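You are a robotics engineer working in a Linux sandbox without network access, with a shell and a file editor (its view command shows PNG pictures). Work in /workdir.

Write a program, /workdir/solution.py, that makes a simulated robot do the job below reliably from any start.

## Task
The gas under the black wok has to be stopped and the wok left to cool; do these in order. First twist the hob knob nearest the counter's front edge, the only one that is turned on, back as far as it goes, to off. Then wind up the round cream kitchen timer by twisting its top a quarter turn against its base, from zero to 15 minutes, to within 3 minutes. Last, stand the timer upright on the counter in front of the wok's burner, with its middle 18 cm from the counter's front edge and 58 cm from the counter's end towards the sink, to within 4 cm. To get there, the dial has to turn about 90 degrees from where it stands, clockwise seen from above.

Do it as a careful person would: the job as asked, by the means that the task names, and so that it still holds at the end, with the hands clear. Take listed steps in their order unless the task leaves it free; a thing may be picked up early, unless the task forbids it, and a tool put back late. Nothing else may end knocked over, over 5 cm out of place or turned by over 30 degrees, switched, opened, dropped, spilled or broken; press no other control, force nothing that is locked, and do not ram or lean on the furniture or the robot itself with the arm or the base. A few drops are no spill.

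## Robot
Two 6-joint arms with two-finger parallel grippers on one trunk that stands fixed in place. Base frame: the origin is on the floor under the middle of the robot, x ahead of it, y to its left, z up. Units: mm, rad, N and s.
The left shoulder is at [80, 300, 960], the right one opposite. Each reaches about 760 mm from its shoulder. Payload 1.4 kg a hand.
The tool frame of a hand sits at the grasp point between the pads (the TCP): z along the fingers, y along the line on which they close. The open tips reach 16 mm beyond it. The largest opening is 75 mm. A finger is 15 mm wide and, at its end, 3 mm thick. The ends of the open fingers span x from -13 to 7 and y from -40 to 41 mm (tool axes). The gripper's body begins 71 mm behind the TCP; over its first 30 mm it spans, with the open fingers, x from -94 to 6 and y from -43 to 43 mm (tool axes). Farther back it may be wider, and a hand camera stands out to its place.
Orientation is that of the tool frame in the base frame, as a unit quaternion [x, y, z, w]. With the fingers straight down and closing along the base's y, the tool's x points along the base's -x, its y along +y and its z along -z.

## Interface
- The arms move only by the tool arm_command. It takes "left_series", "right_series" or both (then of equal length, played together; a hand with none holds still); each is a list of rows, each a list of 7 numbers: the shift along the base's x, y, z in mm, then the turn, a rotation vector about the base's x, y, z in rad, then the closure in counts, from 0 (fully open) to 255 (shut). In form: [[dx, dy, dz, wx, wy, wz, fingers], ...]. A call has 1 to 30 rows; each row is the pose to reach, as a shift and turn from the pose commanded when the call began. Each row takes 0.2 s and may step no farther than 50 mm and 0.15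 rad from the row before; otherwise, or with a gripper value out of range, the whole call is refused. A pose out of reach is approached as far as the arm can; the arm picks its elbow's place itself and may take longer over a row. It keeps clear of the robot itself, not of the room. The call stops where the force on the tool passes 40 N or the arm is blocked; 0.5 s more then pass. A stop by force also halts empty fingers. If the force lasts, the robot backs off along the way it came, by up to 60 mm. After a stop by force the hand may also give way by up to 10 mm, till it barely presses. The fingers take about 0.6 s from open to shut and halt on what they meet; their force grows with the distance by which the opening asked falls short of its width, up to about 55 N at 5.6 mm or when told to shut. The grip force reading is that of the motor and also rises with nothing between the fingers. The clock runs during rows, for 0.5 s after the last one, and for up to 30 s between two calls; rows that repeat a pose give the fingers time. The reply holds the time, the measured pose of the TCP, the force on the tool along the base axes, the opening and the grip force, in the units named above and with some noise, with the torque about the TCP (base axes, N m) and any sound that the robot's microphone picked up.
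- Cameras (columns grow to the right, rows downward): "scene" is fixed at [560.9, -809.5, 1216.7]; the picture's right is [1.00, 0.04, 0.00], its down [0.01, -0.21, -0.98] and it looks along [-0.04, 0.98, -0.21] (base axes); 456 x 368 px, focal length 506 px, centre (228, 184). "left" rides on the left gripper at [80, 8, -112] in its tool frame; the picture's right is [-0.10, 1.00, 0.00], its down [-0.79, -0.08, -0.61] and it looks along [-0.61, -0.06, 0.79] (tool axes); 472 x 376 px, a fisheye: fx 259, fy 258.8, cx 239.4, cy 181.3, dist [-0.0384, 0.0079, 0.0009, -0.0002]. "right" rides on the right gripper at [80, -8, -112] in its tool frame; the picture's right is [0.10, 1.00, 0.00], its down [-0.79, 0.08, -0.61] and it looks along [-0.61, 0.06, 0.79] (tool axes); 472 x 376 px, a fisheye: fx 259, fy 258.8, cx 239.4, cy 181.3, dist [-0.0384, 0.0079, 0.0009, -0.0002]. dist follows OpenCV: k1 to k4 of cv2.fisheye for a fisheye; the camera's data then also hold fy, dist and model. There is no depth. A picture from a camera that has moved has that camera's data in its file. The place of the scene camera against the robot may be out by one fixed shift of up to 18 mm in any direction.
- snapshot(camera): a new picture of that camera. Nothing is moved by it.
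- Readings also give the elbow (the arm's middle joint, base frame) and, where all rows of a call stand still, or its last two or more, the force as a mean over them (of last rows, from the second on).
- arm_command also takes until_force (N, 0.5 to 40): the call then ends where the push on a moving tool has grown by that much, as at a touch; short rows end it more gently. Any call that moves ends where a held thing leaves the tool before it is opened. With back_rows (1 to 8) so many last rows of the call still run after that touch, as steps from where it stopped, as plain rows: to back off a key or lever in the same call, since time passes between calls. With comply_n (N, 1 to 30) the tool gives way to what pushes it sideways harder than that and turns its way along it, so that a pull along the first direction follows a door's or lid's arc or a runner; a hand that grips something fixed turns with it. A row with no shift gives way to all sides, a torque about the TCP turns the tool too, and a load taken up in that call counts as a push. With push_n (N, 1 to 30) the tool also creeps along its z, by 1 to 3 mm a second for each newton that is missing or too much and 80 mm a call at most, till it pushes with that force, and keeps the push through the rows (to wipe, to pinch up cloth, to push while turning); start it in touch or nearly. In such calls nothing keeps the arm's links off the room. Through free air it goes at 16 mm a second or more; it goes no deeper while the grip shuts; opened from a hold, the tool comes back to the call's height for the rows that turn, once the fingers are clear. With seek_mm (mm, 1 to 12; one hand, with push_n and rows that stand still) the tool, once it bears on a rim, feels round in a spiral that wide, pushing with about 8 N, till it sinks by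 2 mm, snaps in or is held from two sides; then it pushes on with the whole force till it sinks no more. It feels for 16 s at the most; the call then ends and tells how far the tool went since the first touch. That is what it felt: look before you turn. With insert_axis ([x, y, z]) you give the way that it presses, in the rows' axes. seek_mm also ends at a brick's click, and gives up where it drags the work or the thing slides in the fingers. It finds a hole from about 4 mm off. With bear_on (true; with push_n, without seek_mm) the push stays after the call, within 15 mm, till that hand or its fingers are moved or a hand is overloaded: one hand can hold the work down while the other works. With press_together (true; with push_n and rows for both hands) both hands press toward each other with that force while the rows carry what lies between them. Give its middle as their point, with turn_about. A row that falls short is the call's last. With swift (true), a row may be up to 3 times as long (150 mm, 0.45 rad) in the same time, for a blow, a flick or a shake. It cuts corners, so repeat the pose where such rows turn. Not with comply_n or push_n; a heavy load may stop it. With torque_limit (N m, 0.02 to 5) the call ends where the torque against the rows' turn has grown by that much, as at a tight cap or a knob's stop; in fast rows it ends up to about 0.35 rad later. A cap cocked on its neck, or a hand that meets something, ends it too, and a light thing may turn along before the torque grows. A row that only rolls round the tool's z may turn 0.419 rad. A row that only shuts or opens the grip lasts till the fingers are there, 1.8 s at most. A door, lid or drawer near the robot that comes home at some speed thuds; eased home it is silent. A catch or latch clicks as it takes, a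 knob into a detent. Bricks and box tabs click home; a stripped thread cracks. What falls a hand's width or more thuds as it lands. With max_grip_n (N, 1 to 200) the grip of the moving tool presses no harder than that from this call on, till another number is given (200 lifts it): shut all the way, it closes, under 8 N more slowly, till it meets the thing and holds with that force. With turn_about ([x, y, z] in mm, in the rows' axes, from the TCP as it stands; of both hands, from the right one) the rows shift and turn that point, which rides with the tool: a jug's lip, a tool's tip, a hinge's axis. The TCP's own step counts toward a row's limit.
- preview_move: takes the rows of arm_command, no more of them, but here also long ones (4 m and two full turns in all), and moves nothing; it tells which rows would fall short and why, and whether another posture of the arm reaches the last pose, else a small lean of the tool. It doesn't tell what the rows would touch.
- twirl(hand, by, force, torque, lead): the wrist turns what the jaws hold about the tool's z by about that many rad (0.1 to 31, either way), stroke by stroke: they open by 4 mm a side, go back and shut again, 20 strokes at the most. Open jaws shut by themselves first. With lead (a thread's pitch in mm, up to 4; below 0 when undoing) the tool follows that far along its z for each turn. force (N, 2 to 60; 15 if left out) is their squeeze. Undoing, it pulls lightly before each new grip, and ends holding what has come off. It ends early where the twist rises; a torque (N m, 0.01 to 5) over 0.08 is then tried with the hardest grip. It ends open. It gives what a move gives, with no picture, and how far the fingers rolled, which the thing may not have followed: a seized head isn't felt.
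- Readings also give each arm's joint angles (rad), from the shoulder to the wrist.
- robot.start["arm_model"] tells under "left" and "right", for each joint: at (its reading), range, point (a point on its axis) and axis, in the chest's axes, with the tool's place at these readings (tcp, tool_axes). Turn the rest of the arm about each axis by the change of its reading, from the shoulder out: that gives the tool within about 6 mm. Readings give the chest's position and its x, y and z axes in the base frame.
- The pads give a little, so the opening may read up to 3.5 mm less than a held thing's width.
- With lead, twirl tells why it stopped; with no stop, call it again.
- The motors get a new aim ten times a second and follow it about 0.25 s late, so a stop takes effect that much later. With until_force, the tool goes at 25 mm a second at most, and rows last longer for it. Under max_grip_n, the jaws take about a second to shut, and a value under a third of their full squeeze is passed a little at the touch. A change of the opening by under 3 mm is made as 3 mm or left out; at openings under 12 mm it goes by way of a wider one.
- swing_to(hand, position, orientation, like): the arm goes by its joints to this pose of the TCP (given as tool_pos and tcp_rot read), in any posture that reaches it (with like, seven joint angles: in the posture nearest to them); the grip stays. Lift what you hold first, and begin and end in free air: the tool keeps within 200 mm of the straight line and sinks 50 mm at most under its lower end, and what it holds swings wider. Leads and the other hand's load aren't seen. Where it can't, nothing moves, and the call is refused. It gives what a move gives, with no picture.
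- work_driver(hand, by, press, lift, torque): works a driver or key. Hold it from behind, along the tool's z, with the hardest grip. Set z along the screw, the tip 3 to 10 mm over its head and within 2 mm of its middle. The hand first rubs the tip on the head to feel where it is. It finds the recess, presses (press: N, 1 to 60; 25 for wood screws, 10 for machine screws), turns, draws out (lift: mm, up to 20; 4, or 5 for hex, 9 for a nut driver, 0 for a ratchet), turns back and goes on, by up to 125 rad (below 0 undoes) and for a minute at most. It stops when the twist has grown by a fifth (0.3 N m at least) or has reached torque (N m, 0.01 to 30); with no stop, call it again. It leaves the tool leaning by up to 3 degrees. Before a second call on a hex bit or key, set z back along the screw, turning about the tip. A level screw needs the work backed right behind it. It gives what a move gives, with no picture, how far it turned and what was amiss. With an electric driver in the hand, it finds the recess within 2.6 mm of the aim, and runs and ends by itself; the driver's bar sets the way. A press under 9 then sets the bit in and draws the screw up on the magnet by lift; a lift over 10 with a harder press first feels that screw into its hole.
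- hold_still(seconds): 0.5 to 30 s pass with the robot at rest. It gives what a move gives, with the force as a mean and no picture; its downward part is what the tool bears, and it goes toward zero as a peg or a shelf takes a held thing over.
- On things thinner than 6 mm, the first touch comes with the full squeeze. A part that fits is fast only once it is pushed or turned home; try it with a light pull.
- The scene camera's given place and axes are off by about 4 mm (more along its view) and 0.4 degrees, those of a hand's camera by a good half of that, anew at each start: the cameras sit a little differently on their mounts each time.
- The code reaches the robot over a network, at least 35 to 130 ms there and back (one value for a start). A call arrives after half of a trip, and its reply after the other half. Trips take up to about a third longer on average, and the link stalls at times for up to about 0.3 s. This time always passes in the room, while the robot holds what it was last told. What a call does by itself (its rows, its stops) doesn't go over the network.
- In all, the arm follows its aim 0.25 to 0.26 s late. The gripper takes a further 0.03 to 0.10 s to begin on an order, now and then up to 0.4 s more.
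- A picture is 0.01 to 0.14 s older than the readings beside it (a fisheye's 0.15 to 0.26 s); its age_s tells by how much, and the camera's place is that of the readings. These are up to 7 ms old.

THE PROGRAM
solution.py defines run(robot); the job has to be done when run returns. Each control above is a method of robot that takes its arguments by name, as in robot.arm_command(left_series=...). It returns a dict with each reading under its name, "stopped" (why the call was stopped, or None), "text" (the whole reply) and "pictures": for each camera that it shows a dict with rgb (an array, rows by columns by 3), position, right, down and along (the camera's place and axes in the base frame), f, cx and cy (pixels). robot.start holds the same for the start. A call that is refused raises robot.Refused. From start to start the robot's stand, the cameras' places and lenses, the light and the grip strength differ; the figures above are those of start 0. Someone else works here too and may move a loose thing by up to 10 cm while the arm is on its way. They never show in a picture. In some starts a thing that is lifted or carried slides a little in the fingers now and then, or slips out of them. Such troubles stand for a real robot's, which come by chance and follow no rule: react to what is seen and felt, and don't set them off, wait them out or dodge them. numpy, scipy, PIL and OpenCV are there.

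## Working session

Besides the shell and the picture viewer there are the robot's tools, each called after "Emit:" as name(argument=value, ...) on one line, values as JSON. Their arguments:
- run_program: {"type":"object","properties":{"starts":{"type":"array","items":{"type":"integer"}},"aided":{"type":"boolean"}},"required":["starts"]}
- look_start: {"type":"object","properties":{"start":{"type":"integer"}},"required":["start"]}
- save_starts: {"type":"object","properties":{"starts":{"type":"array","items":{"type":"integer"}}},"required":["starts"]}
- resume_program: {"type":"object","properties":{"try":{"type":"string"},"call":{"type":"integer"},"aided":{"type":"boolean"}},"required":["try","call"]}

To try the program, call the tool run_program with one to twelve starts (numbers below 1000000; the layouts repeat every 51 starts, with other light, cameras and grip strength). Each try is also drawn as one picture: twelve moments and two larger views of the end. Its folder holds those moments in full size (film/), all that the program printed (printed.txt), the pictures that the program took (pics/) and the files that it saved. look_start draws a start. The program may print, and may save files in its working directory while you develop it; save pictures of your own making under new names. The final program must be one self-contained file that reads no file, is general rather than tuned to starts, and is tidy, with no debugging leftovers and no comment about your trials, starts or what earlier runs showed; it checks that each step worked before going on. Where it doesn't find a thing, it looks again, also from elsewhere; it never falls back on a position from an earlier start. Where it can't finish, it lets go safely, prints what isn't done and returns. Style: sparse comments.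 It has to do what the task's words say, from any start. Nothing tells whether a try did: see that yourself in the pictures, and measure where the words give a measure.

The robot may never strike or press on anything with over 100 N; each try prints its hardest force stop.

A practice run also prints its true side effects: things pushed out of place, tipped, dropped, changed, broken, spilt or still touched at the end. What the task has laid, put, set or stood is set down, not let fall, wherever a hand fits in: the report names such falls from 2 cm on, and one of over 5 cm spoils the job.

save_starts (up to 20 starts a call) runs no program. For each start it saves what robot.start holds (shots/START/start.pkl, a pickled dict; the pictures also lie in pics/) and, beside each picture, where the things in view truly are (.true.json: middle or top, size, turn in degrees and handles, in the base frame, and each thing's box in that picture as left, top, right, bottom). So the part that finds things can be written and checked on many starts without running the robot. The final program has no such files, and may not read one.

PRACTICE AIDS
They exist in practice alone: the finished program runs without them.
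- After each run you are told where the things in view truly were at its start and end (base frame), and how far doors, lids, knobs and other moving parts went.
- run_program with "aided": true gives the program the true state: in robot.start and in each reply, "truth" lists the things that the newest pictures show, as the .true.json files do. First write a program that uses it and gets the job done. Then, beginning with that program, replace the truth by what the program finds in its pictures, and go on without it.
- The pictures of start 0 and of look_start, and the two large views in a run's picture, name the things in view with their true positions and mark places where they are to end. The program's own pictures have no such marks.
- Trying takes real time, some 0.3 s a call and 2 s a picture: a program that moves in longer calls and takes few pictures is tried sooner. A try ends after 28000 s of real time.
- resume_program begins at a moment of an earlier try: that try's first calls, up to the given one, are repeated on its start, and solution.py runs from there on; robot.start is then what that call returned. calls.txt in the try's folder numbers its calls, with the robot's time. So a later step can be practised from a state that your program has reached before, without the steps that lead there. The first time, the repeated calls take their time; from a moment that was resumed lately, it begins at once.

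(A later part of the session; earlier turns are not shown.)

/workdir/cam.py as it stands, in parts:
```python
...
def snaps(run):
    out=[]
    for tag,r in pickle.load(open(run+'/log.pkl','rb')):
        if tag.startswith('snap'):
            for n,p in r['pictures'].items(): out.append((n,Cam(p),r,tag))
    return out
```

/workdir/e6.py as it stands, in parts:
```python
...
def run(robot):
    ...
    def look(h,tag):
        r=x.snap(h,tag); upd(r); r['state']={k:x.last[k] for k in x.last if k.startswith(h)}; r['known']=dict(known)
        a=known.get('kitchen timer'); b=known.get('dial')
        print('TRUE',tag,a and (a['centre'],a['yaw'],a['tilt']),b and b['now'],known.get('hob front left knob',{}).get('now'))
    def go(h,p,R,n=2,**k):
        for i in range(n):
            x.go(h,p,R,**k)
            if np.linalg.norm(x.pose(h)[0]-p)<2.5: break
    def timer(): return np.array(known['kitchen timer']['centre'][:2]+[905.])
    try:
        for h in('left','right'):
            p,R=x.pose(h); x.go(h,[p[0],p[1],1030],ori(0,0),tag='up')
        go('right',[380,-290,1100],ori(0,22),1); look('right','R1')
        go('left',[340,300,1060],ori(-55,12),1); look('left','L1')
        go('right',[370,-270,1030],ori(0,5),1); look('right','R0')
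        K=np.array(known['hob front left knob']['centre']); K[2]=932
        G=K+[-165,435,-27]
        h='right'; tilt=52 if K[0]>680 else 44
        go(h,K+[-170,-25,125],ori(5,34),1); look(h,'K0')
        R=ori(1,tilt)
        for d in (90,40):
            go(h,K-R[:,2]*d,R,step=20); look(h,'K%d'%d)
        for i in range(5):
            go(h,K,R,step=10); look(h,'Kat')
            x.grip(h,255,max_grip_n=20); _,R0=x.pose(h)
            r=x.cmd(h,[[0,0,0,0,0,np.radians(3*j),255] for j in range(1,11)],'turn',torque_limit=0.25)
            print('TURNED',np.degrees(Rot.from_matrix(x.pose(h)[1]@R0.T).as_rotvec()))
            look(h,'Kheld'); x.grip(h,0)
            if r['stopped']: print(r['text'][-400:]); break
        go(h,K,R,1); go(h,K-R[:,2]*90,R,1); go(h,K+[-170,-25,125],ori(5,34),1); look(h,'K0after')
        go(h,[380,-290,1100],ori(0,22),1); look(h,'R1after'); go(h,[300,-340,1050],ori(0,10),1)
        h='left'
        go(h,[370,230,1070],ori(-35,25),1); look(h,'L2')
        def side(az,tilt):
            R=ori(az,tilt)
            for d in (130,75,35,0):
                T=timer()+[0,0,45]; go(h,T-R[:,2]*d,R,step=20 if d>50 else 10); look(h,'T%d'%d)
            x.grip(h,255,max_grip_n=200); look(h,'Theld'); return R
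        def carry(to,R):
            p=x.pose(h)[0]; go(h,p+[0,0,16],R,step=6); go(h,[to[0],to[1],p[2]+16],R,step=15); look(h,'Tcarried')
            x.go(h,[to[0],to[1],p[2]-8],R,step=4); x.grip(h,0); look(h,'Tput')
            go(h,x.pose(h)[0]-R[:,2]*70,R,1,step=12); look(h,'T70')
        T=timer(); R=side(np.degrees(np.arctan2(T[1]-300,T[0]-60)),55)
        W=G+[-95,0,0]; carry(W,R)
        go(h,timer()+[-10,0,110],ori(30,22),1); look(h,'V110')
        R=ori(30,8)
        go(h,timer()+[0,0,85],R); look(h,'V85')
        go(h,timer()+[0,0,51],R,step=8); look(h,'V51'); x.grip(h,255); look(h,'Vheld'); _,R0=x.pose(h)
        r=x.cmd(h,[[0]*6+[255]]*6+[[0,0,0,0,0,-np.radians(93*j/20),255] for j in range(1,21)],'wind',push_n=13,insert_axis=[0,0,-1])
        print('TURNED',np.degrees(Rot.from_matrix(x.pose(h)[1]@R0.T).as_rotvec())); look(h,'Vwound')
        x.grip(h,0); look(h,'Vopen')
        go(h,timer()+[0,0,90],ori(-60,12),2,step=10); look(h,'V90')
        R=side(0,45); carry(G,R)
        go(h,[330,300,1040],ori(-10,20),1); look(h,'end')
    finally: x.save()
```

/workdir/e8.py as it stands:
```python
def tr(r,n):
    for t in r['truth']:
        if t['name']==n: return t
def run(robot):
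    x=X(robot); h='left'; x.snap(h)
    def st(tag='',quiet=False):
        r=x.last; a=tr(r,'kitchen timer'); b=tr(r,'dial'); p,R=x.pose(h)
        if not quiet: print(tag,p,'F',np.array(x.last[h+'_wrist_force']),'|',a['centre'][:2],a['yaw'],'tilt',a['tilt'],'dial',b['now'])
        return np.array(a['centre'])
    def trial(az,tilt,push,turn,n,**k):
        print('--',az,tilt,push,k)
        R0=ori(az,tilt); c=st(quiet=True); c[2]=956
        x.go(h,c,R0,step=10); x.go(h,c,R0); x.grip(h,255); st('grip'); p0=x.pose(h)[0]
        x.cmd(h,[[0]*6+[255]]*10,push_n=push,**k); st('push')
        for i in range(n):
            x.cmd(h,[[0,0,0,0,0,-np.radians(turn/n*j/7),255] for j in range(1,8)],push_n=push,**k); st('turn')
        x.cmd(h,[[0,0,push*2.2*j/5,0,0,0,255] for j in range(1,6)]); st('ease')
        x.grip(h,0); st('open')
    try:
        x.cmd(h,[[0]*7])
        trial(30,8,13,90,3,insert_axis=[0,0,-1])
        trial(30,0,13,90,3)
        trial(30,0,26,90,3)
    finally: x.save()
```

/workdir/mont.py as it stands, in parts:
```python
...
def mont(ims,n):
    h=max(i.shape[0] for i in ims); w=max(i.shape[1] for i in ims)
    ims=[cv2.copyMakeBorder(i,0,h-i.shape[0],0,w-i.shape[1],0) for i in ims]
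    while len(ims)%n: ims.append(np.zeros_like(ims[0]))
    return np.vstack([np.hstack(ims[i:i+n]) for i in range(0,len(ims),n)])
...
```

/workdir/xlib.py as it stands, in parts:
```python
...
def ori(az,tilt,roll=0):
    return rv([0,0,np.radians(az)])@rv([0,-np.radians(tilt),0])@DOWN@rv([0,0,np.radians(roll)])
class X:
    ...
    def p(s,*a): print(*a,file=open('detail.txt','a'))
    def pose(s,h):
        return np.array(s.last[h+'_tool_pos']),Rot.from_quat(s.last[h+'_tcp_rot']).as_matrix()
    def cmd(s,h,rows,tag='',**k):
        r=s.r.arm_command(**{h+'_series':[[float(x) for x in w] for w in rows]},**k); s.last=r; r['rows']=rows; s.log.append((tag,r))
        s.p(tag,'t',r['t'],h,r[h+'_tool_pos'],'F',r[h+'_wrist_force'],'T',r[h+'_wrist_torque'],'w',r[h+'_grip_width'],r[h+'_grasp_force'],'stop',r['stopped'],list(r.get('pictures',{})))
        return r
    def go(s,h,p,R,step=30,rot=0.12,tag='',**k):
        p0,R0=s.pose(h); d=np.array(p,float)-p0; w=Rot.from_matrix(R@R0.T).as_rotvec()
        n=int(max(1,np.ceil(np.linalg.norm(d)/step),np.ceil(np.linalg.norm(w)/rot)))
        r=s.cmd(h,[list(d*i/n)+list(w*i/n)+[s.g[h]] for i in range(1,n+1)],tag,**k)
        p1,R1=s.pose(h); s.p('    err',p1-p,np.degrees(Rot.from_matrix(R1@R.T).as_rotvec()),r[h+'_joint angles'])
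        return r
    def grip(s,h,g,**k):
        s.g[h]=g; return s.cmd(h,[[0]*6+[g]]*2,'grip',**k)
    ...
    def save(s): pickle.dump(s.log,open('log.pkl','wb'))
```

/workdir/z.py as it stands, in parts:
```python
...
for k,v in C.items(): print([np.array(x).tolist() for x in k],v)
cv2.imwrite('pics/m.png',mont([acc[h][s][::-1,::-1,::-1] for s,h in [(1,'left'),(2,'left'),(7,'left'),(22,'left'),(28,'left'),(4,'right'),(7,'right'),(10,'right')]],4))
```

Emit:
resume_program(try="runs/010_start0", call=78, aided=true)

```text
start 0: the program ran to its end; ended at 136 s after 29 calls; force stops 0; side effects: none; picture: runs/012_start0/film.png
truly, at the start (base frame, mm): hob front left knob middle [705.0, -205.0, 925.0], turned to 90.0 degrees (shut 0.0, open 160.0); dial middle [540.0, 0.0, 953.0], turned to 0.0 degrees (shut 0.0, open 355.0); kitchen timer middle [540.0, 0.0, 922.0], turned -90.0 degrees; counter before the hob top [480.0, 130.0, 905.0], turned -90.0 degrees; trivet middle [475.0, -170.0, 914.0], turned -90.0 degrees; right pan cupboard door middle [404.0, -165.0, 511.0], turned to 0.0 degrees (shut 0.0, open 108.0); left pan cupboard door middle [404.0, 163.0, 511.0], turned to 0.0 degrees (shut 0.0, open 108.0)
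truly, at the end (base frame, mm): hob front left knob middle [705.0, -205.0, 925.0], turned to 0.2 degrees (shut 0.0, open 160.0); dial middle [451.0, 198.0, 953.0], turned to 77.1 degrees (shut 0.0, open 355.0); kitchen timer middle [451.0, 198.0, 922.0], turned 81.0 degrees; counter before the hob top [480.0, 130.0, 905.0], turned -90.0 degrees; trivet middle [475.0, -170.0, 914.0], turned -90.0 degrees; wok middle [725.0, 145.0, 1020.0], turned -122.0 degrees; salt dish middle [815.0, 410.0, 928.0], turned -90.0 degrees; left pan cupboard door middle [404.0, 163.0, 511.0], turned to 0.0 degrees (shut 0.0, open 108.0)
truly, parts that move: hob front left knob turns from 0 (shut) to 160 (open) degrees: 90 at the start, 0.2 to 90 on the way, 0.2 at the end; dial turns from 0 (shut) to 355 (open) degrees: 0 at the start, 0 to 77.5 on the way, 77.1 at the end; right pan cupboard door turns from 0 (shut) to 108 (open) degrees: 0 at the start, 0 to 0 on the way, 0 at the end; left pan cupboard door turns from 0 (shut) to 108 (open) degrees: 0 at the start, 0 to 0 on the way, 0 at the end
-- 30 8 13 {'insert_axis': [0, 0, -1]}
grip [439.2 234.9 952.3] F [ 0.4 -0.4 -0.1] | [440.0, 235.0] -91.0 tilt 0 dial 0.0
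push [438.4 235.2 951.5] F [ 4.8 -1.8 13.3] | [440.0, 235.0] -91.0 tilt 1 dial 0.0
turn [431.  235.2 950.7] F [-7.   0.  10.5] | [434.0, 234.0] -120.0 tilt 0 dial 0.1
turn [435.9 229.9 950.2] F [-2.9  0.1 16. ] | [441.0, 225.0] -149.0 tilt 1 dial 0.2
turn [439.1 221.6 950.8] F [-5.4 -1.2 12.7] | [445.0, 213.0] -179.0 tilt 3 dial 0.2
ease [439.9 224.6 951.9] F [-2.8 -1.2  0.4] | [446.0, 216.0] 179.0 tilt 2 dial 0.2
open [441.1 230.9 950.2] F [-3.8  0.3 -0.4] | [445.0, 215.0] 179.0 tilt 0 dial 0.2
-- 30 0 13 {}
grip [444.2 217.9 954.3] F [-0.9 -0.2 -0.6] | [444.0, 219.0] 180.0 tilt 0 dial 0.0
push [442.9 218.1 953.8] F [ 4.1  0.4 12.3] | [443.0, 219.0] 180.0 tilt 2 dial 0.0
turn [435.  211.5 952.9] F [-0.8 -2.3 13.6] | [436.0, 209.0] 151.0 tilt 1 dial 0.3
turn [433.2 206.9 952.3] F [ 3.4 -1.9 17.3] | [436.0, 202.0] 121.0 tilt 0 dial 0.4
turn [433.4 200.6 952.4] F [ 0.2 -5.3 15.4] | [438.0, 193.0] 91.0 tilt 2 dial 0.4
ease [437.  206.1 953.7] F [-6.3 -0.4  0.4] | [441.0, 199.0] 90.0 tilt 2 dial 0.4
open [440.9 213.6 951.6] F [-2.4  0.2  0.1] | [442.0, 200.0] 89.0 tilt 0 dial 0.4
-- 30 0 26 {}
grip [441.9 200.6 957.1] F [ 2.6 -0.6  0.5] | [445.0, 203.0] 96.0 tilt 0 dial 0.4
push [439.9 201.3 955.7] F [ 2.1  0.4 20. ] | [444.0, 203.0] 95.0 tilt 3 dial 0.2
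turn [439.6 202.6 953.3] F [-5.2  1.5 21.9] | [445.0, 202.0] 95.0 tilt 0 dial 29.5
turn [438.8 203.1 953. ] F [-1.9  1.5 26. ] | [446.0, 201.0] 92.0 tilt 3 dial 54.8
turn [439.9 202.8 953.2] F [-3.8 -0.4 25.2] | [449.0, 198.0] 84.0 tilt 7 dial 77.5
ease [442.5 202.3 957. ] F [-7.1  1.5  0.9] | [450.0, 197.0] 83.0 tilt 7 dial 77.2
open [442.6 202.  949.4] F [-1.4  1.5  0.8] | [451.0, 198.0] 81.0 tilt 0 dial 77.1
```

Emit:
resume_program(try="runs/010_start1", call=59, aided=true)

```text
start 1: the program ran to its end; ended at 114 s after 29 calls; force stops 0; side effects: none; picture: runs/013_start1/film.png
truly, at the start (base frame, mm): hob front left knob middle [655.0, -255.0, 925.0], turned to 90.0 degrees (shut 0.0, open 160.0); dial middle [490.0, -50.0, 953.0], turned to 0.0 degrees (shut 0.0, open 355.0); kitchen timer middle [490.0, -50.0, 922.0], turned -90.0 degrees; counter before the hob top [430.0, 80.0, 905.0], turned -90.0 degrees; trivet middle [425.0, -220.0, 914.0], turned -90.0 degrees; wok middle [675.0, 95.0, 1020.0], turned -122.0 degrees; store cupboard drawer middle [552.0, 578.0, 779.0], slid to -0.0 (shut 0.0, open 475.0)
truly, at the end (base frame, mm): hob front left knob middle [655.0, -255.0, 925.0], turned to 63.9 degrees (shut 0.0, open 160.0); dial middle [369.0, 205.0, 953.0], turned to 82.5 degrees (shut 0.0, open 355.0); kitchen timer middle [369.0, 205.0, 922.0], turned 87.0 degrees; counter before the hob top [430.0, 80.0, 905.0], turned -90.0 degrees; trivet middle [425.0, -220.0, 914.0], turned -90.0 degrees; wok middle [675.0, 95.0, 1020.0], turned -122.0 degrees; salt dish middle [765.0, 360.0, 928.0], turned -90.0 degrees
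truly, parts that move: hob front left knob turns from 0 (shut) to 160 (open) degrees: 90 at the start, 63.9 to 90 on the way, 63.9 at the end; dial turns from 0 (shut) to 355 (open) degrees: 0 at the start, 0 to 82.8 on the way, 82.5 at the end; store cupboard drawer slides from 0 (shut) to 475 (open) mm: -0 at the start, -0 to -0 on the way, -0 at the end; hob back left knob turns from 0 (shut) to 160 (open) degrees: 0 at the start, 0 to 0 on the way, 0 at the end; kitchen scale tare button slides from 0 (shut) to 2 (open) mm: -0 at the start, -0 to -0 on the way, -0 at the end; hob back right knob turns from 0 (shut) to 160 (open) degrees: 0 at the start, 0 to 0 on the way, 0 at the end; left pan cupboard door turns from 0 (shut) to 108 (open) degrees: 0 at the start, 0 to 0 on the way, 0 at the end
-- 30 8 13 {'insert_axis': [0, 0, -1]}
grip [395.  180.5 953.7] F [-3.5  1.8 -0.3] | [394.0, 184.0] -86.0 tilt 0 dial 0.1
push [394.4 180.9 953.3] F [ 3.9 -1.3 13.1] | [393.0, 184.0] -86.0 tilt 2 dial 0.1
turn [386.1 178.4 953.2] F [-1.7 -0.6 13.9] | [383.0, 179.0] -116.0 tilt 3 dial 0.1
turn [378.6 181.6 952.8] F [-5.3 -0.5 15.2] | [373.0, 184.0] -145.0 tilt 3 dial 0.1
turn [376.9 189.8 953.5] F [-2.1  0.  16.1] | [371.0, 195.0] -174.0 tilt 4 dial 0.2
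ease [388.9 185.  955.3] F [-4.6  2.   0.2] | [384.0, 191.0] -176.0 tilt 3 dial 0.2
open [391.4 183.8 954. ] F [-4.9  1.8 -1.4] | [386.0, 191.0] -176.0 tilt 0 dial 0.2
-- 30 0 13 {}
grip [385.4 191.3 952.3] F [ 2.2 -0.8 -0.6] | [385.0, 192.0] -175.0 tilt 0 dial 0.0
push [385.  191.5 951.8] F [ 5.9 -1.5 12.5] | [384.0, 193.0] -175.0 tilt 2 dial -0.0
turn [374.9 189.  951.7] F [-1.7  0.2 14.8] | [372.0, 189.0] 157.0 tilt 3 dial 0.0
turn [366.1 193.  951.7] F [ 0.5 -3.4 17.1] | [361.0, 195.0] 127.0 tilt 3 dial 0.0
turn [365.  202.8 952.7] F [ 0.3 -2.3 15.9] | [359.0, 209.0] 97.0 tilt 3 dial 0.1
ease [378.3 195.7 954.1] F [-6.5  2.6  0.4] | [375.0, 201.0] 96.0 tilt 2 dial 0.1
open [379.8 195.4 953.3] F [-4.1  2.  -1.3] | [375.0, 201.0] 96.0 tilt 0 dial 0.1
-- 30 0 26 {}
grip [374.9 200.6 955.8] F [ 0.7  0.6 -0.3] | [375.0, 202.0] 96.0 tilt 0 dial 0.0
push [373.3 200.9 954.7] F [ 3.1  0.8 22.9] | [373.0, 203.0] 97.0 tilt 4 dial -0.0
turn [373.9 200.3 954.1] F [-1.1  0.3 25.5] | [373.0, 202.0] 94.0 tilt 4 dial 26.5
turn [375.1 198.7 951.5] F [ 1.2 -3.6 27.4] | [373.0, 201.0] 93.0 tilt 1 dial 56.5
turn [374.7 197.1 952. ] F [-0.7 -0.4 27.9] | [373.0, 201.0] 90.0 tilt 0 dial 82.8
ease [372.9 198.7 958. ] F [-7.3  2.  -3.3] | [369.0, 203.0] 89.0 tilt 4 dial 82.6
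open [373.6 199.  958.6] F [-4.8  2.  -1.4] | [369.0, 205.0] 87.0 tilt 0 dial 82.5
```

```bash
cd /workdir; python3 - <<'E'
s=open('e8.py').read()
i=s.index("    def trial"); 
s=s[:i]+'''    def trial(az,z,D,turn,n):
        print('--',az,z,D)
        R0=ori(az,0); c=st(quiet=True); c[2]=z
        x.go(h,c,R0,step=10); x.go(h,c,R0); x.go(h,c,R0); x.grip(h,255); st('grip'); p0=x.pose(h)[0]
        x.cmd(h,[[0,0,-D*j/6,0,0,0,255] for j in range(1,7)]); st('push')
        for i in range(n):
            x.cmd(h,[[0,0,0,0,0,-np.radians(turn/n*j/7),255] for j in range(1,8)]); st('turn')
        x.cmd(h,[[0,0,(D-4)*j/5,0,0,0,255] for j in range(1,6)]); st('ease')
        x.grip(h,0); st('open')
    try:
        x.cmd(h,[[0]*7])
        trial(30,962,15,90,2)
        trial(30,962,28,90,2)
        trial(30,966,45,90,2)
    finally: x.save()
'''
open('e8.py','w').write(s)
E
cat xlib.py e8.py > solution.py
```

```text
(no output)
```

Emit:
resume_program(try="runs/010_start0", call=78, aided=true)

```text
start 0: the program ran to its end; ended at 130 s after 29 calls; force stops 0; side effects: none; picture: runs/014_start0/film.png
truly, at the start (base frame, mm): hob front left knob middle [705.0, -205.0, 925.0], turned to 90.0 degrees (shut 0.0, open 160.0); dial middle [540.0, 0.0, 953.0], turned to 0.0 degrees (shut 0.0, open 355.0); kitchen timer middle [540.0, 0.0, 922.0], turned -90.0 degrees; counter before the hob top [480.0, 130.0, 905.0], turned -90.0 degrees; trivet middle [475.0, -170.0, 914.0], turned -90.0 degrees; right pan cupboard door middle [404.0, -165.0, 511.0], turned to 0.0 degrees (shut 0.0, open 108.0); left pan cupboard door middle [404.0, 163.0, 511.0], turned to 0.0 degrees (shut 0.0, open 108.0)
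truly, at the end (base frame, mm): hob front left knob middle [705.0, -205.0, 925.0], turned to 0.2 degrees (shut 0.0, open 160.0); dial middle [446.0, 226.0, 953.0], turned to 249.4 degrees (shut 0.0, open 355.0); kitchen timer middle [446.0, 226.0, 922.0], turned -108.0 degrees; counter before the hob top [480.0, 130.0, 905.0], turned -90.0 degrees; trivet middle [475.0, -170.0, 914.0], turned -90.0 degrees; wok middle [725.0, 145.0, 1020.0], turned -122.0 degrees; salt dish middle [815.0, 410.0, 928.0], turned -90.0 degrees
truly, parts that move: hob front left knob turns from 0 (shut) to 160 (open) degrees: 90 at the start, 0.2 to 90 on the way, 0.2 at the end; dial turns from 0 (shut) to 355 (open) degrees: 0 at the start, 0 to 249.7 on the way, 249.4 at the end; right pan cupboard door turns from 0 (shut) to 108 (open) degrees: 0 at the start, 0 to 0 on the way, 0 at the end; left pan cupboard door turns from 0 (shut) to 108 (open) degrees: 0 at the start, 0 to 0 on the way, 0 at the end
-- 30 962 15
grip [440.9 235.7 962.6] F [-0.3  0.1  0. ] | [440.0, 236.0] -91.0 tilt 0 dial 0.1
push [440.1 236.1 962.3] F [ 8.  -1.4 10.5] | [440.0, 236.0] -91.0 tilt 1 dial 0.1
turn [436.4 234.7 961.9] F [0.8 0.4 8.7] | [440.0, 235.0] -92.0 tilt 1 dial 43.7
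turn [436.2 235.1 961.9] F [ 2.7 -0.4  8.8] | [442.0, 233.0] -98.0 tilt 3 dial 82.0
ease [436.5 235.2 962.3] F [-7.   1.7 -0.5] | [442.0, 233.0] -98.0 tilt 3 dial 81.9
open [438.3 235.4 962. ] F [-3.1  0.4  0.4] | [442.0, 232.0] -98.0 tilt 0 dial 81.7
-- 30 962 28
grip [441.9 231.6 962.1] F [-0.2 -0.3  0.2] | [442.0, 233.0] -98.0 tilt 0 dial 81.2
push [440.2 232.  961.5] F [ 5.5 -0.5 12. ] | [442.0, 233.0] -98.0 tilt 2 dial 81.1
turn [437.  232.7 961.3] F [ 3.7 -1.1 11.4] | [442.0, 232.0] -99.0 tilt 2 dial 125.0
turn [435.5 234.8 960.9] F [ 3.8 -1.4 12.7] | [442.0, 231.0] -101.0 tilt 3 dial 167.8
ease [437.3 234.4 961.7] F [-10.    2.7   0.1] | [443.0, 231.0] -101.0 tilt 3 dial 167.6
open [439.9 233.5 964. ] F [-3.8  1.1 -1.7] | [443.0, 229.0] -101.0 tilt 0 dial 167.5
-- 30 966 45
grip [442.8 229.2 965.3] F [ 4.4 -1.6  0.8] | [443.0, 230.0] -101.0 tilt 0 dial 166.9
push [441.  230.3 964.1] F [ 3.7 -0.7 18.1] | [443.0, 230.0] -101.0 tilt 2 dial 166.7
turn [438.8 229.9 962.8] F [-6.   2.7 12.1] | [443.0, 229.0] -102.0 tilt 1 dial 209.9
turn [438.  230.3 963.9] F [ 0.1 -0.1 16.9] | [445.0, 227.0] -107.0 tilt 5 dial 249.7
ease [440.  230.  966.3] F [-7.7  1.8 -4.1] | [446.0, 227.0] -108.0 tilt 5 dial 249.5
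open [441.3 229.5 967.5] F [-5.9  2.2 -2.1] | [446.0, 226.0] -108.0 tilt 0 dial 249.4
```

Emit:
resume_program(try="runs/010_start1", call=59, aided=true)

```text
start 1: the program ran to its end; ended at 108 s after 29 calls; force stops 0; side effects: none; picture: runs/015_start1/film.png
truly, at the start (base frame, mm): hob front left knob middle [655.0, -255.0, 925.0], turned to 90.0 degrees (shut 0.0, open 160.0); dial middle [490.0, -50.0, 953.0], turned to 0.0 degrees (shut 0.0, open 355.0); kitchen timer middle [490.0, -50.0, 922.0], turned -90.0 degrees; counter before the hob top [430.0, 80.0, 905.0], turned -90.0 degrees; trivet middle [425.0, -220.0, 914.0], turned -90.0 degrees; wok middle [675.0, 95.0, 1020.0], turned -122.0 degrees; store cupboard drawer middle [552.0, 578.0, 779.0], slid to -0.0 (shut 0.0, open 475.0)
truly, at the end (base frame, mm): hob front left knob middle [655.0, -255.0, 925.0], turned to 63.9 degrees (shut 0.0, open 160.0); dial middle [387.0, 189.0, 953.0], turned to 252.4 degrees (shut 0.0, open 355.0); kitchen timer middle [387.0, 189.0, 922.0], turned -102.0 degrees; counter before the hob top [430.0, 80.0, 905.0], turned -90.0 degrees; trivet middle [425.0, -220.0, 914.0], turned -90.0 degrees; wok middle [675.0, 95.0, 1020.0], turned -122.0 degrees; salt dish middle [765.0, 360.0, 928.0], turned -90.0 degrees
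truly, parts that move: hob front left knob turns from 0 (shut) to 160 (open) degrees: 90 at the start, 63.9 to 90 on the way, 63.9 at the end; dial turns from 0 (shut) to 355 (open) degrees: 0 at the start, 0 to 252.6 on the way, 252.4 at the end; store cupboard drawer slides from 0 (shut) to 475 (open) mm: -0 at the start, -0 to -0 on the way, -0 at the end
-- 30 962 15
grip [397.1 180.6 962.2] F [-0.2  0.1 -0.2] | [395.0, 181.0] -87.0 tilt 0 dial 0.1
push [397.1 180.4 961.7] F [ 5.4 -1.8 11.3] | [395.0, 182.0] -87.0 tilt 1 dial -0.0
turn [394.  178.3 962.4] F [-3.4  0.4  6. ] | [390.0, 181.0] -97.0 tilt 3 dial 34.5
turn [394.6 176.6 964. ] F [ 5.7 -4.4 11.1] | [390.0, 181.0] -98.0 tilt 3 dial 79.3
ease [394.2 176.9 964.4] F [-1.8  0.2  1.9] | [390.0, 181.0] -98.0 tilt 3 dial 79.2
open [394.  178.3 959.5] F [-3.1 -0.4 -0.3] | [391.0, 182.0] -98.0 tilt 0 dial 79.1
-- 30 962 28
grip [391.2 181.4 962.2] F [ 3.3 -0.3 -0.1] | [389.0, 184.0] -98.0 tilt 0 dial 78.4
push [390.1 182.  961.7] F [ 4.7  0.4 13. ] | [389.0, 184.0] -98.0 tilt 2 dial 78.0
turn [390.5 180.6 962.4] F [-2.1  1.1  9.2] | [388.0, 184.0] -100.0 tilt 4 dial 120.1
turn [391.8 179.6 963.7] F [ 1.3 -2.7 14.8] | [388.0, 184.0] -100.0 tilt 4 dial 165.8
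ease [390.5 179.8 964.7] F [-7.7  2.2 -0.3] | [388.0, 184.0] -101.0 tilt 3 dial 165.3
open [390.4 180.  964.8] F [-3.1  1.3 -1.9] | [389.0, 185.0] -100.0 tilt 0 dial 165.2
-- 30 966 45
grip [388.7 186.5 966. ] F [-0.2  0.8 -1.2] | [388.0, 188.0] -100.0 tilt 0 dial 164.5
push [386.6 187.2 965. ] F [ 3.3  0.8 21.3] | [387.0, 189.0] -100.0 tilt 4 dial 163.7
turn [389.4 185.9 964.5] F [-3.2 -0.3 17.2] | [387.0, 189.0] -101.0 tilt 2 dial 207.4
turn [390.6 182.9 964.8] F [ 0.6 -0.8 20. ] | [387.0, 188.0] -101.0 tilt 0 dial 252.6
ease [389.8 184.  967.9] F [-4.9  1.9 -0.4] | [386.0, 189.0] -101.0 tilt 3 dial 252.5
open [388.3 184.8 967.5] F [-3.8  1.4 -2. ] | [387.0, 189.0] -102.0 tilt 0 dial 252.4
```

```bash
cd /workdir; grep -B8 -A3 -E "^turn" runs/010_start1/printed.txt | cut -c1-200; cat > msn.py <<'E'
import sys
from cam import *; from mont import mont
ims=[]
tags=sys.argv[2].split(',')
for run in sys.argv[1].split(','):
    for n,c,r,t in snaps('runs/'+run):
        if t[5:] in tags:
            im=(c.rgb[::-1,::-1,::-1] if n!='scene' else c.rgb[:,:,::-1]).copy(); cv2.putText(im,run[-3:]+' '+t[5:],(5,20),0,0.6,(0,255,255),2); ims.append(im)
cv2.imwrite('pics/m.png',mont(ims[:int(sys.argv[3]) if len(sys.argv)>3 else 16],4))
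E
python3 msn.py 010_start1,010_start2 R1,L1,R0,K0,K90,Kheld,K0after,L2 16
```

```text
    err [-0.6  1.   1.4] [-0.1 -0.1 -0.1] [0.093, 0.656, 0.0, 1.168, 0.552, 1.625, 0.052]
TRUE K40 ([490.0, -50.0, 922.0], -90.0, 0) 0.0 90.0
 t 15.4 right [655.6, -254.7, 941.9] F [-14.6, -0.6, -1.4] T [-0.02, 0.03, -0.06] w 75.1 0.0 stop None []
    err [0.6 0.3 9.9] [-0.2 -0.8 -0.2] [0.087, 0.789, 0.0, 1.033, 0.539, 1.627, 0.051]
 t 16.2 right [656.4, -254.5, 941.8] F [0.0, 0.6, 6.2] T [-0.15, 0.16, -0.2] w 75.1 0.1 stop None []
    err [1.4 0.5 9.8] [-0.1 -0.6 -0.2] [0.087, 0.796, 0.0, 1.019, 0.55, 1.623, 0.051]
TRUE Kat ([490.0, -50.0, 922.0], -90.0, 0) 0.0 90.0
grip t 20.3 right [659.2, -256.0, 941.6] F [-4.5, -0.6, 3.9] T [-0.09, 0.04, -0.02] w 35.1 17.1 stop None []
turn t 23.8 right [660.5, -255.9, 943.5] F [6.9, -0.7, 4.0] T [-0.23, -0.01, -0.02] w 35.1 17.5 stop stopped in row 9 (right hand): the torque grew by the amount asked; the commanded pose is now the m
TURNED [-2.2 -0.1 25.6]
TRUE Kheld ([490.0, -50.0, 922.0], -90.0, 0) 0.0 63.9
grip t 25.3 right [659.7, -251.8, 944.2] F [7.1, 0.6, 2.7] T [-0.03, 0.09, 0.0] w 74.8 0.2 stop None []
```

View /workdir/pics/m.png

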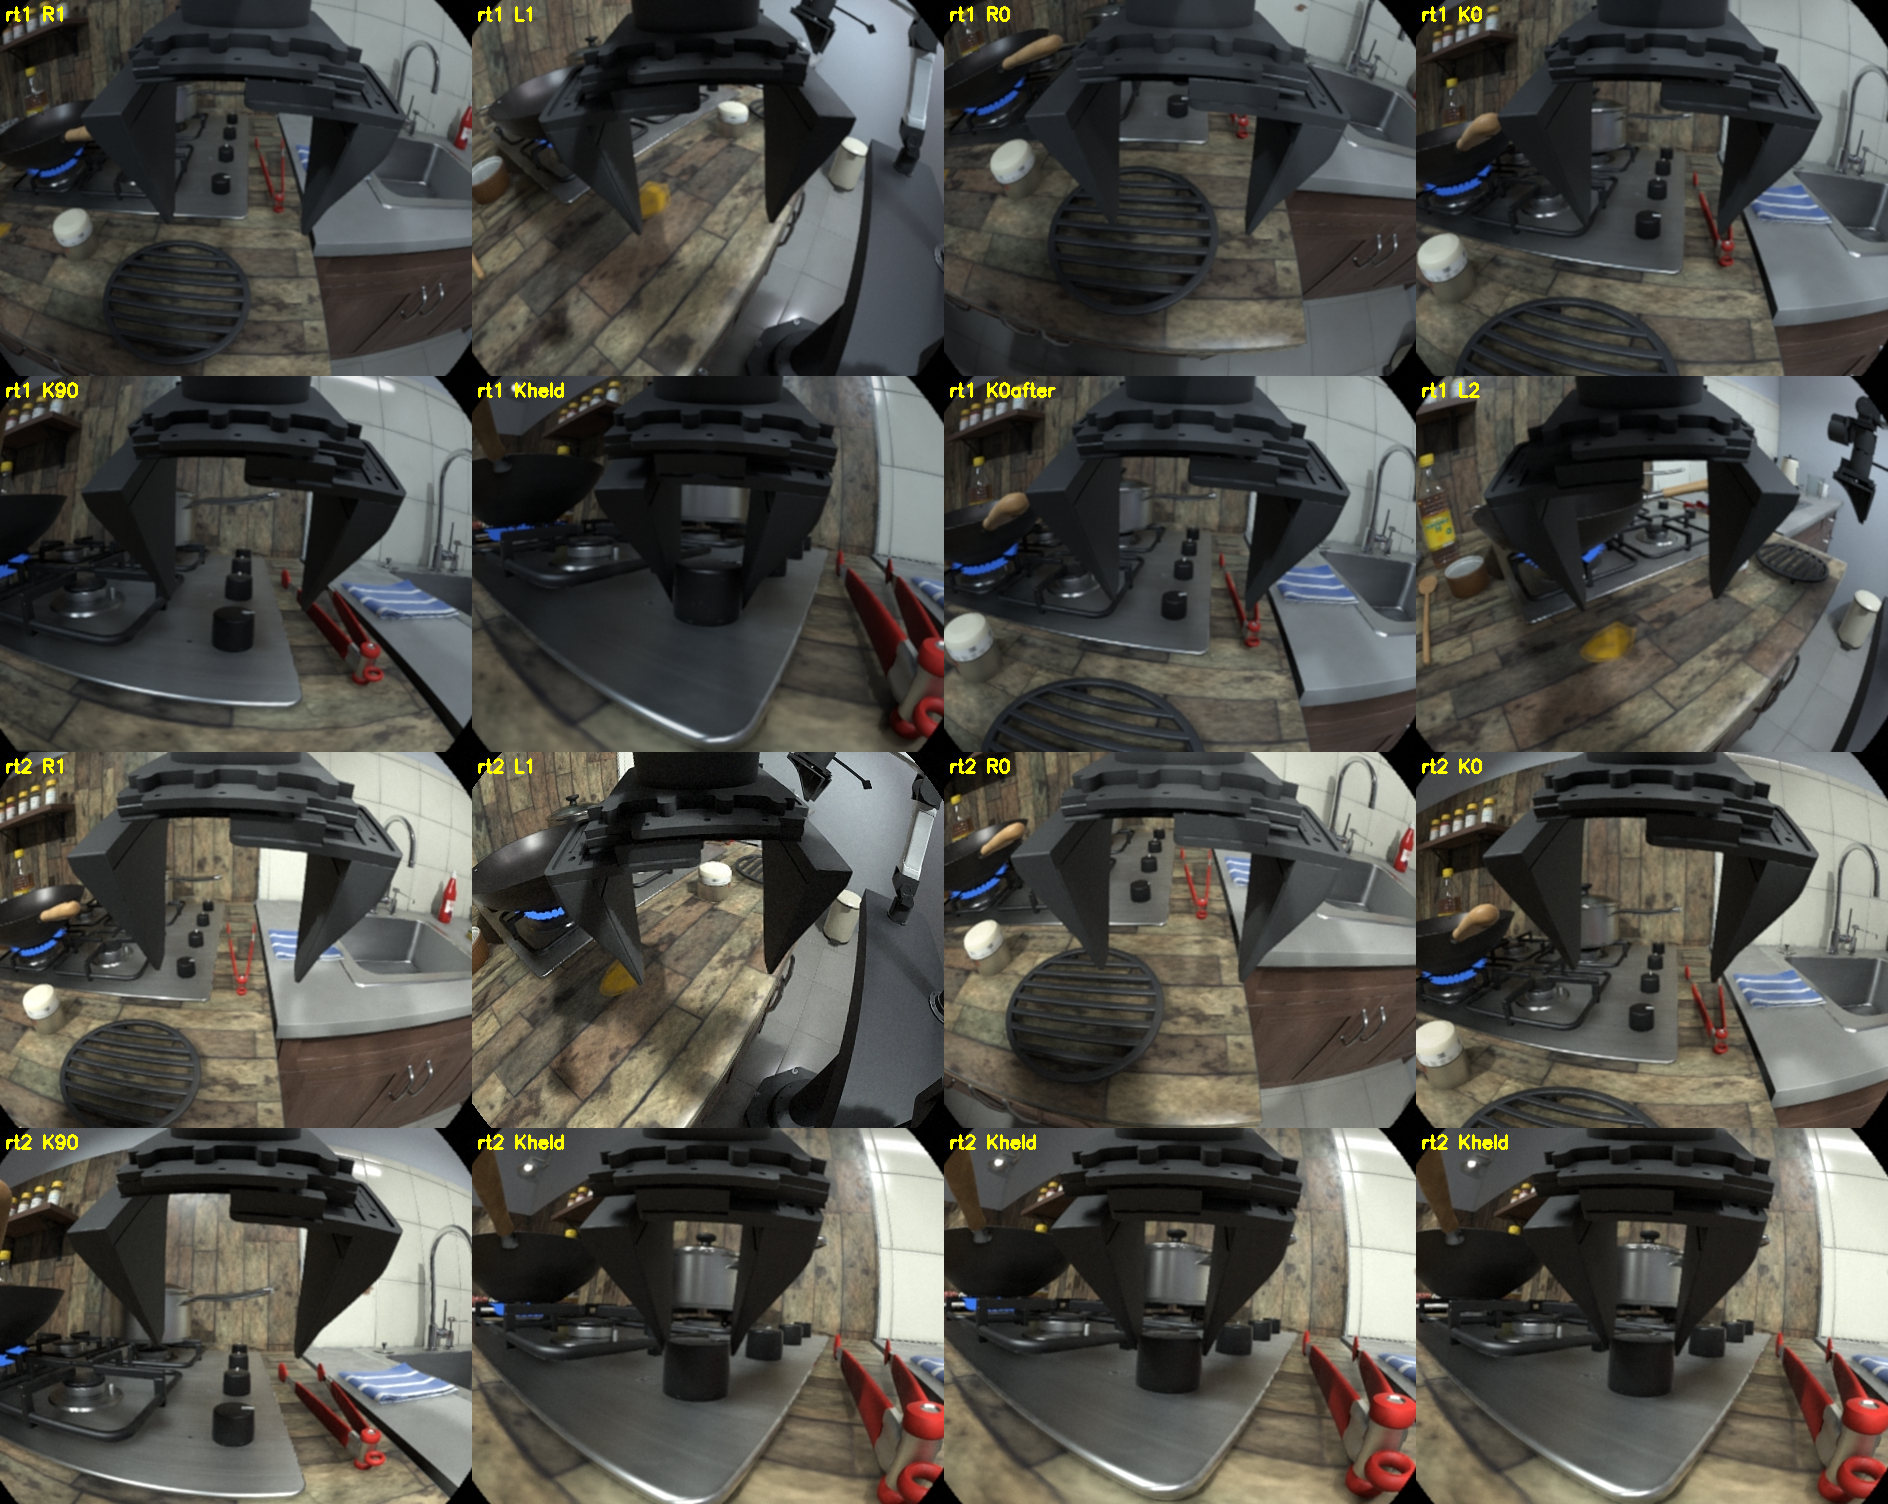

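```bash
cd /workdir; python3 - <<'E'
s=open('e6.py').read()
s=s.replace("print('TRUE'","x.p('TRUE'").replace("print('TURNED'","x.p('TURNED'").replace("print(r['text'][-400:]); ","")
a=s.index("        go('right',[380,-290,1100],ori(0,22),1); look('right','R1')"); b=s.index("        K=np.array")
s=s[:a]+"""        go('right',[400,-280,1120],ori(0,35),1); look('right','R1')
        go('left',[380,190,1130],ori(-45,40),1); look('left','L1')
"""+s[b:]
s=s.replace("go(h,[380,-290,1100],ori(0,22),1); look(h,'R1after')","go(h,[400,-280,1120],ori(0,35),1); look(h,'R1after')")
s=s.replace("K[2]=932","K[2]=936").replace("go(h,K,R,step=10); look(h,'Kat')","go(h,K,R,step=10); i or look(h,'Kat')").replace("look(h,'Kheld'); ","")
s=s.replace("        go(h,[370,230,1070],ori(-35,25),1); look(h,'L2')\n","")
a=s.index("        R=ori(30,8)"); b=s.index("        x.grip(h,0); look(h,'Vopen')")
s=s[:a]+"""        R=ori(30,4)
        go(h,timer()+[0,0,85],R); look(h,'V85'); R=ori(30,0)
        go(h,timer()+[0,0,59],R,step=8); look(h,'V51'); x.grip(h,255); look(h,'Vheld'); _,R0=x.pose(h)
        x.cmd(h,[[0,0,-38*j/6,0,0,0,255] for j in range(1,7)])
        r=x.cmd(h,[[0,0,0,0,0,-np.radians(97*j/20),255] for j in range(1,21)],'wind')
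        x.cmd(h,[[0,0,32*j/6,0,0,0,255] for j in range(1,7)])
"""+s[b:]
s=s.replace("look(h,'Tcarried')","").replace("; look(h,'V90')","").replace("look(h,'Tput')","")
s=s.replace("        go(h,[330,300,1040],ori(-10,20),1); look(h,'end')","        go(h,[330,300,1040],ori(-10,20),1)")
open('e6.py','w').write(s)
E
cat xlib.py e6.py > solution.py
```

```text
(no output)
```

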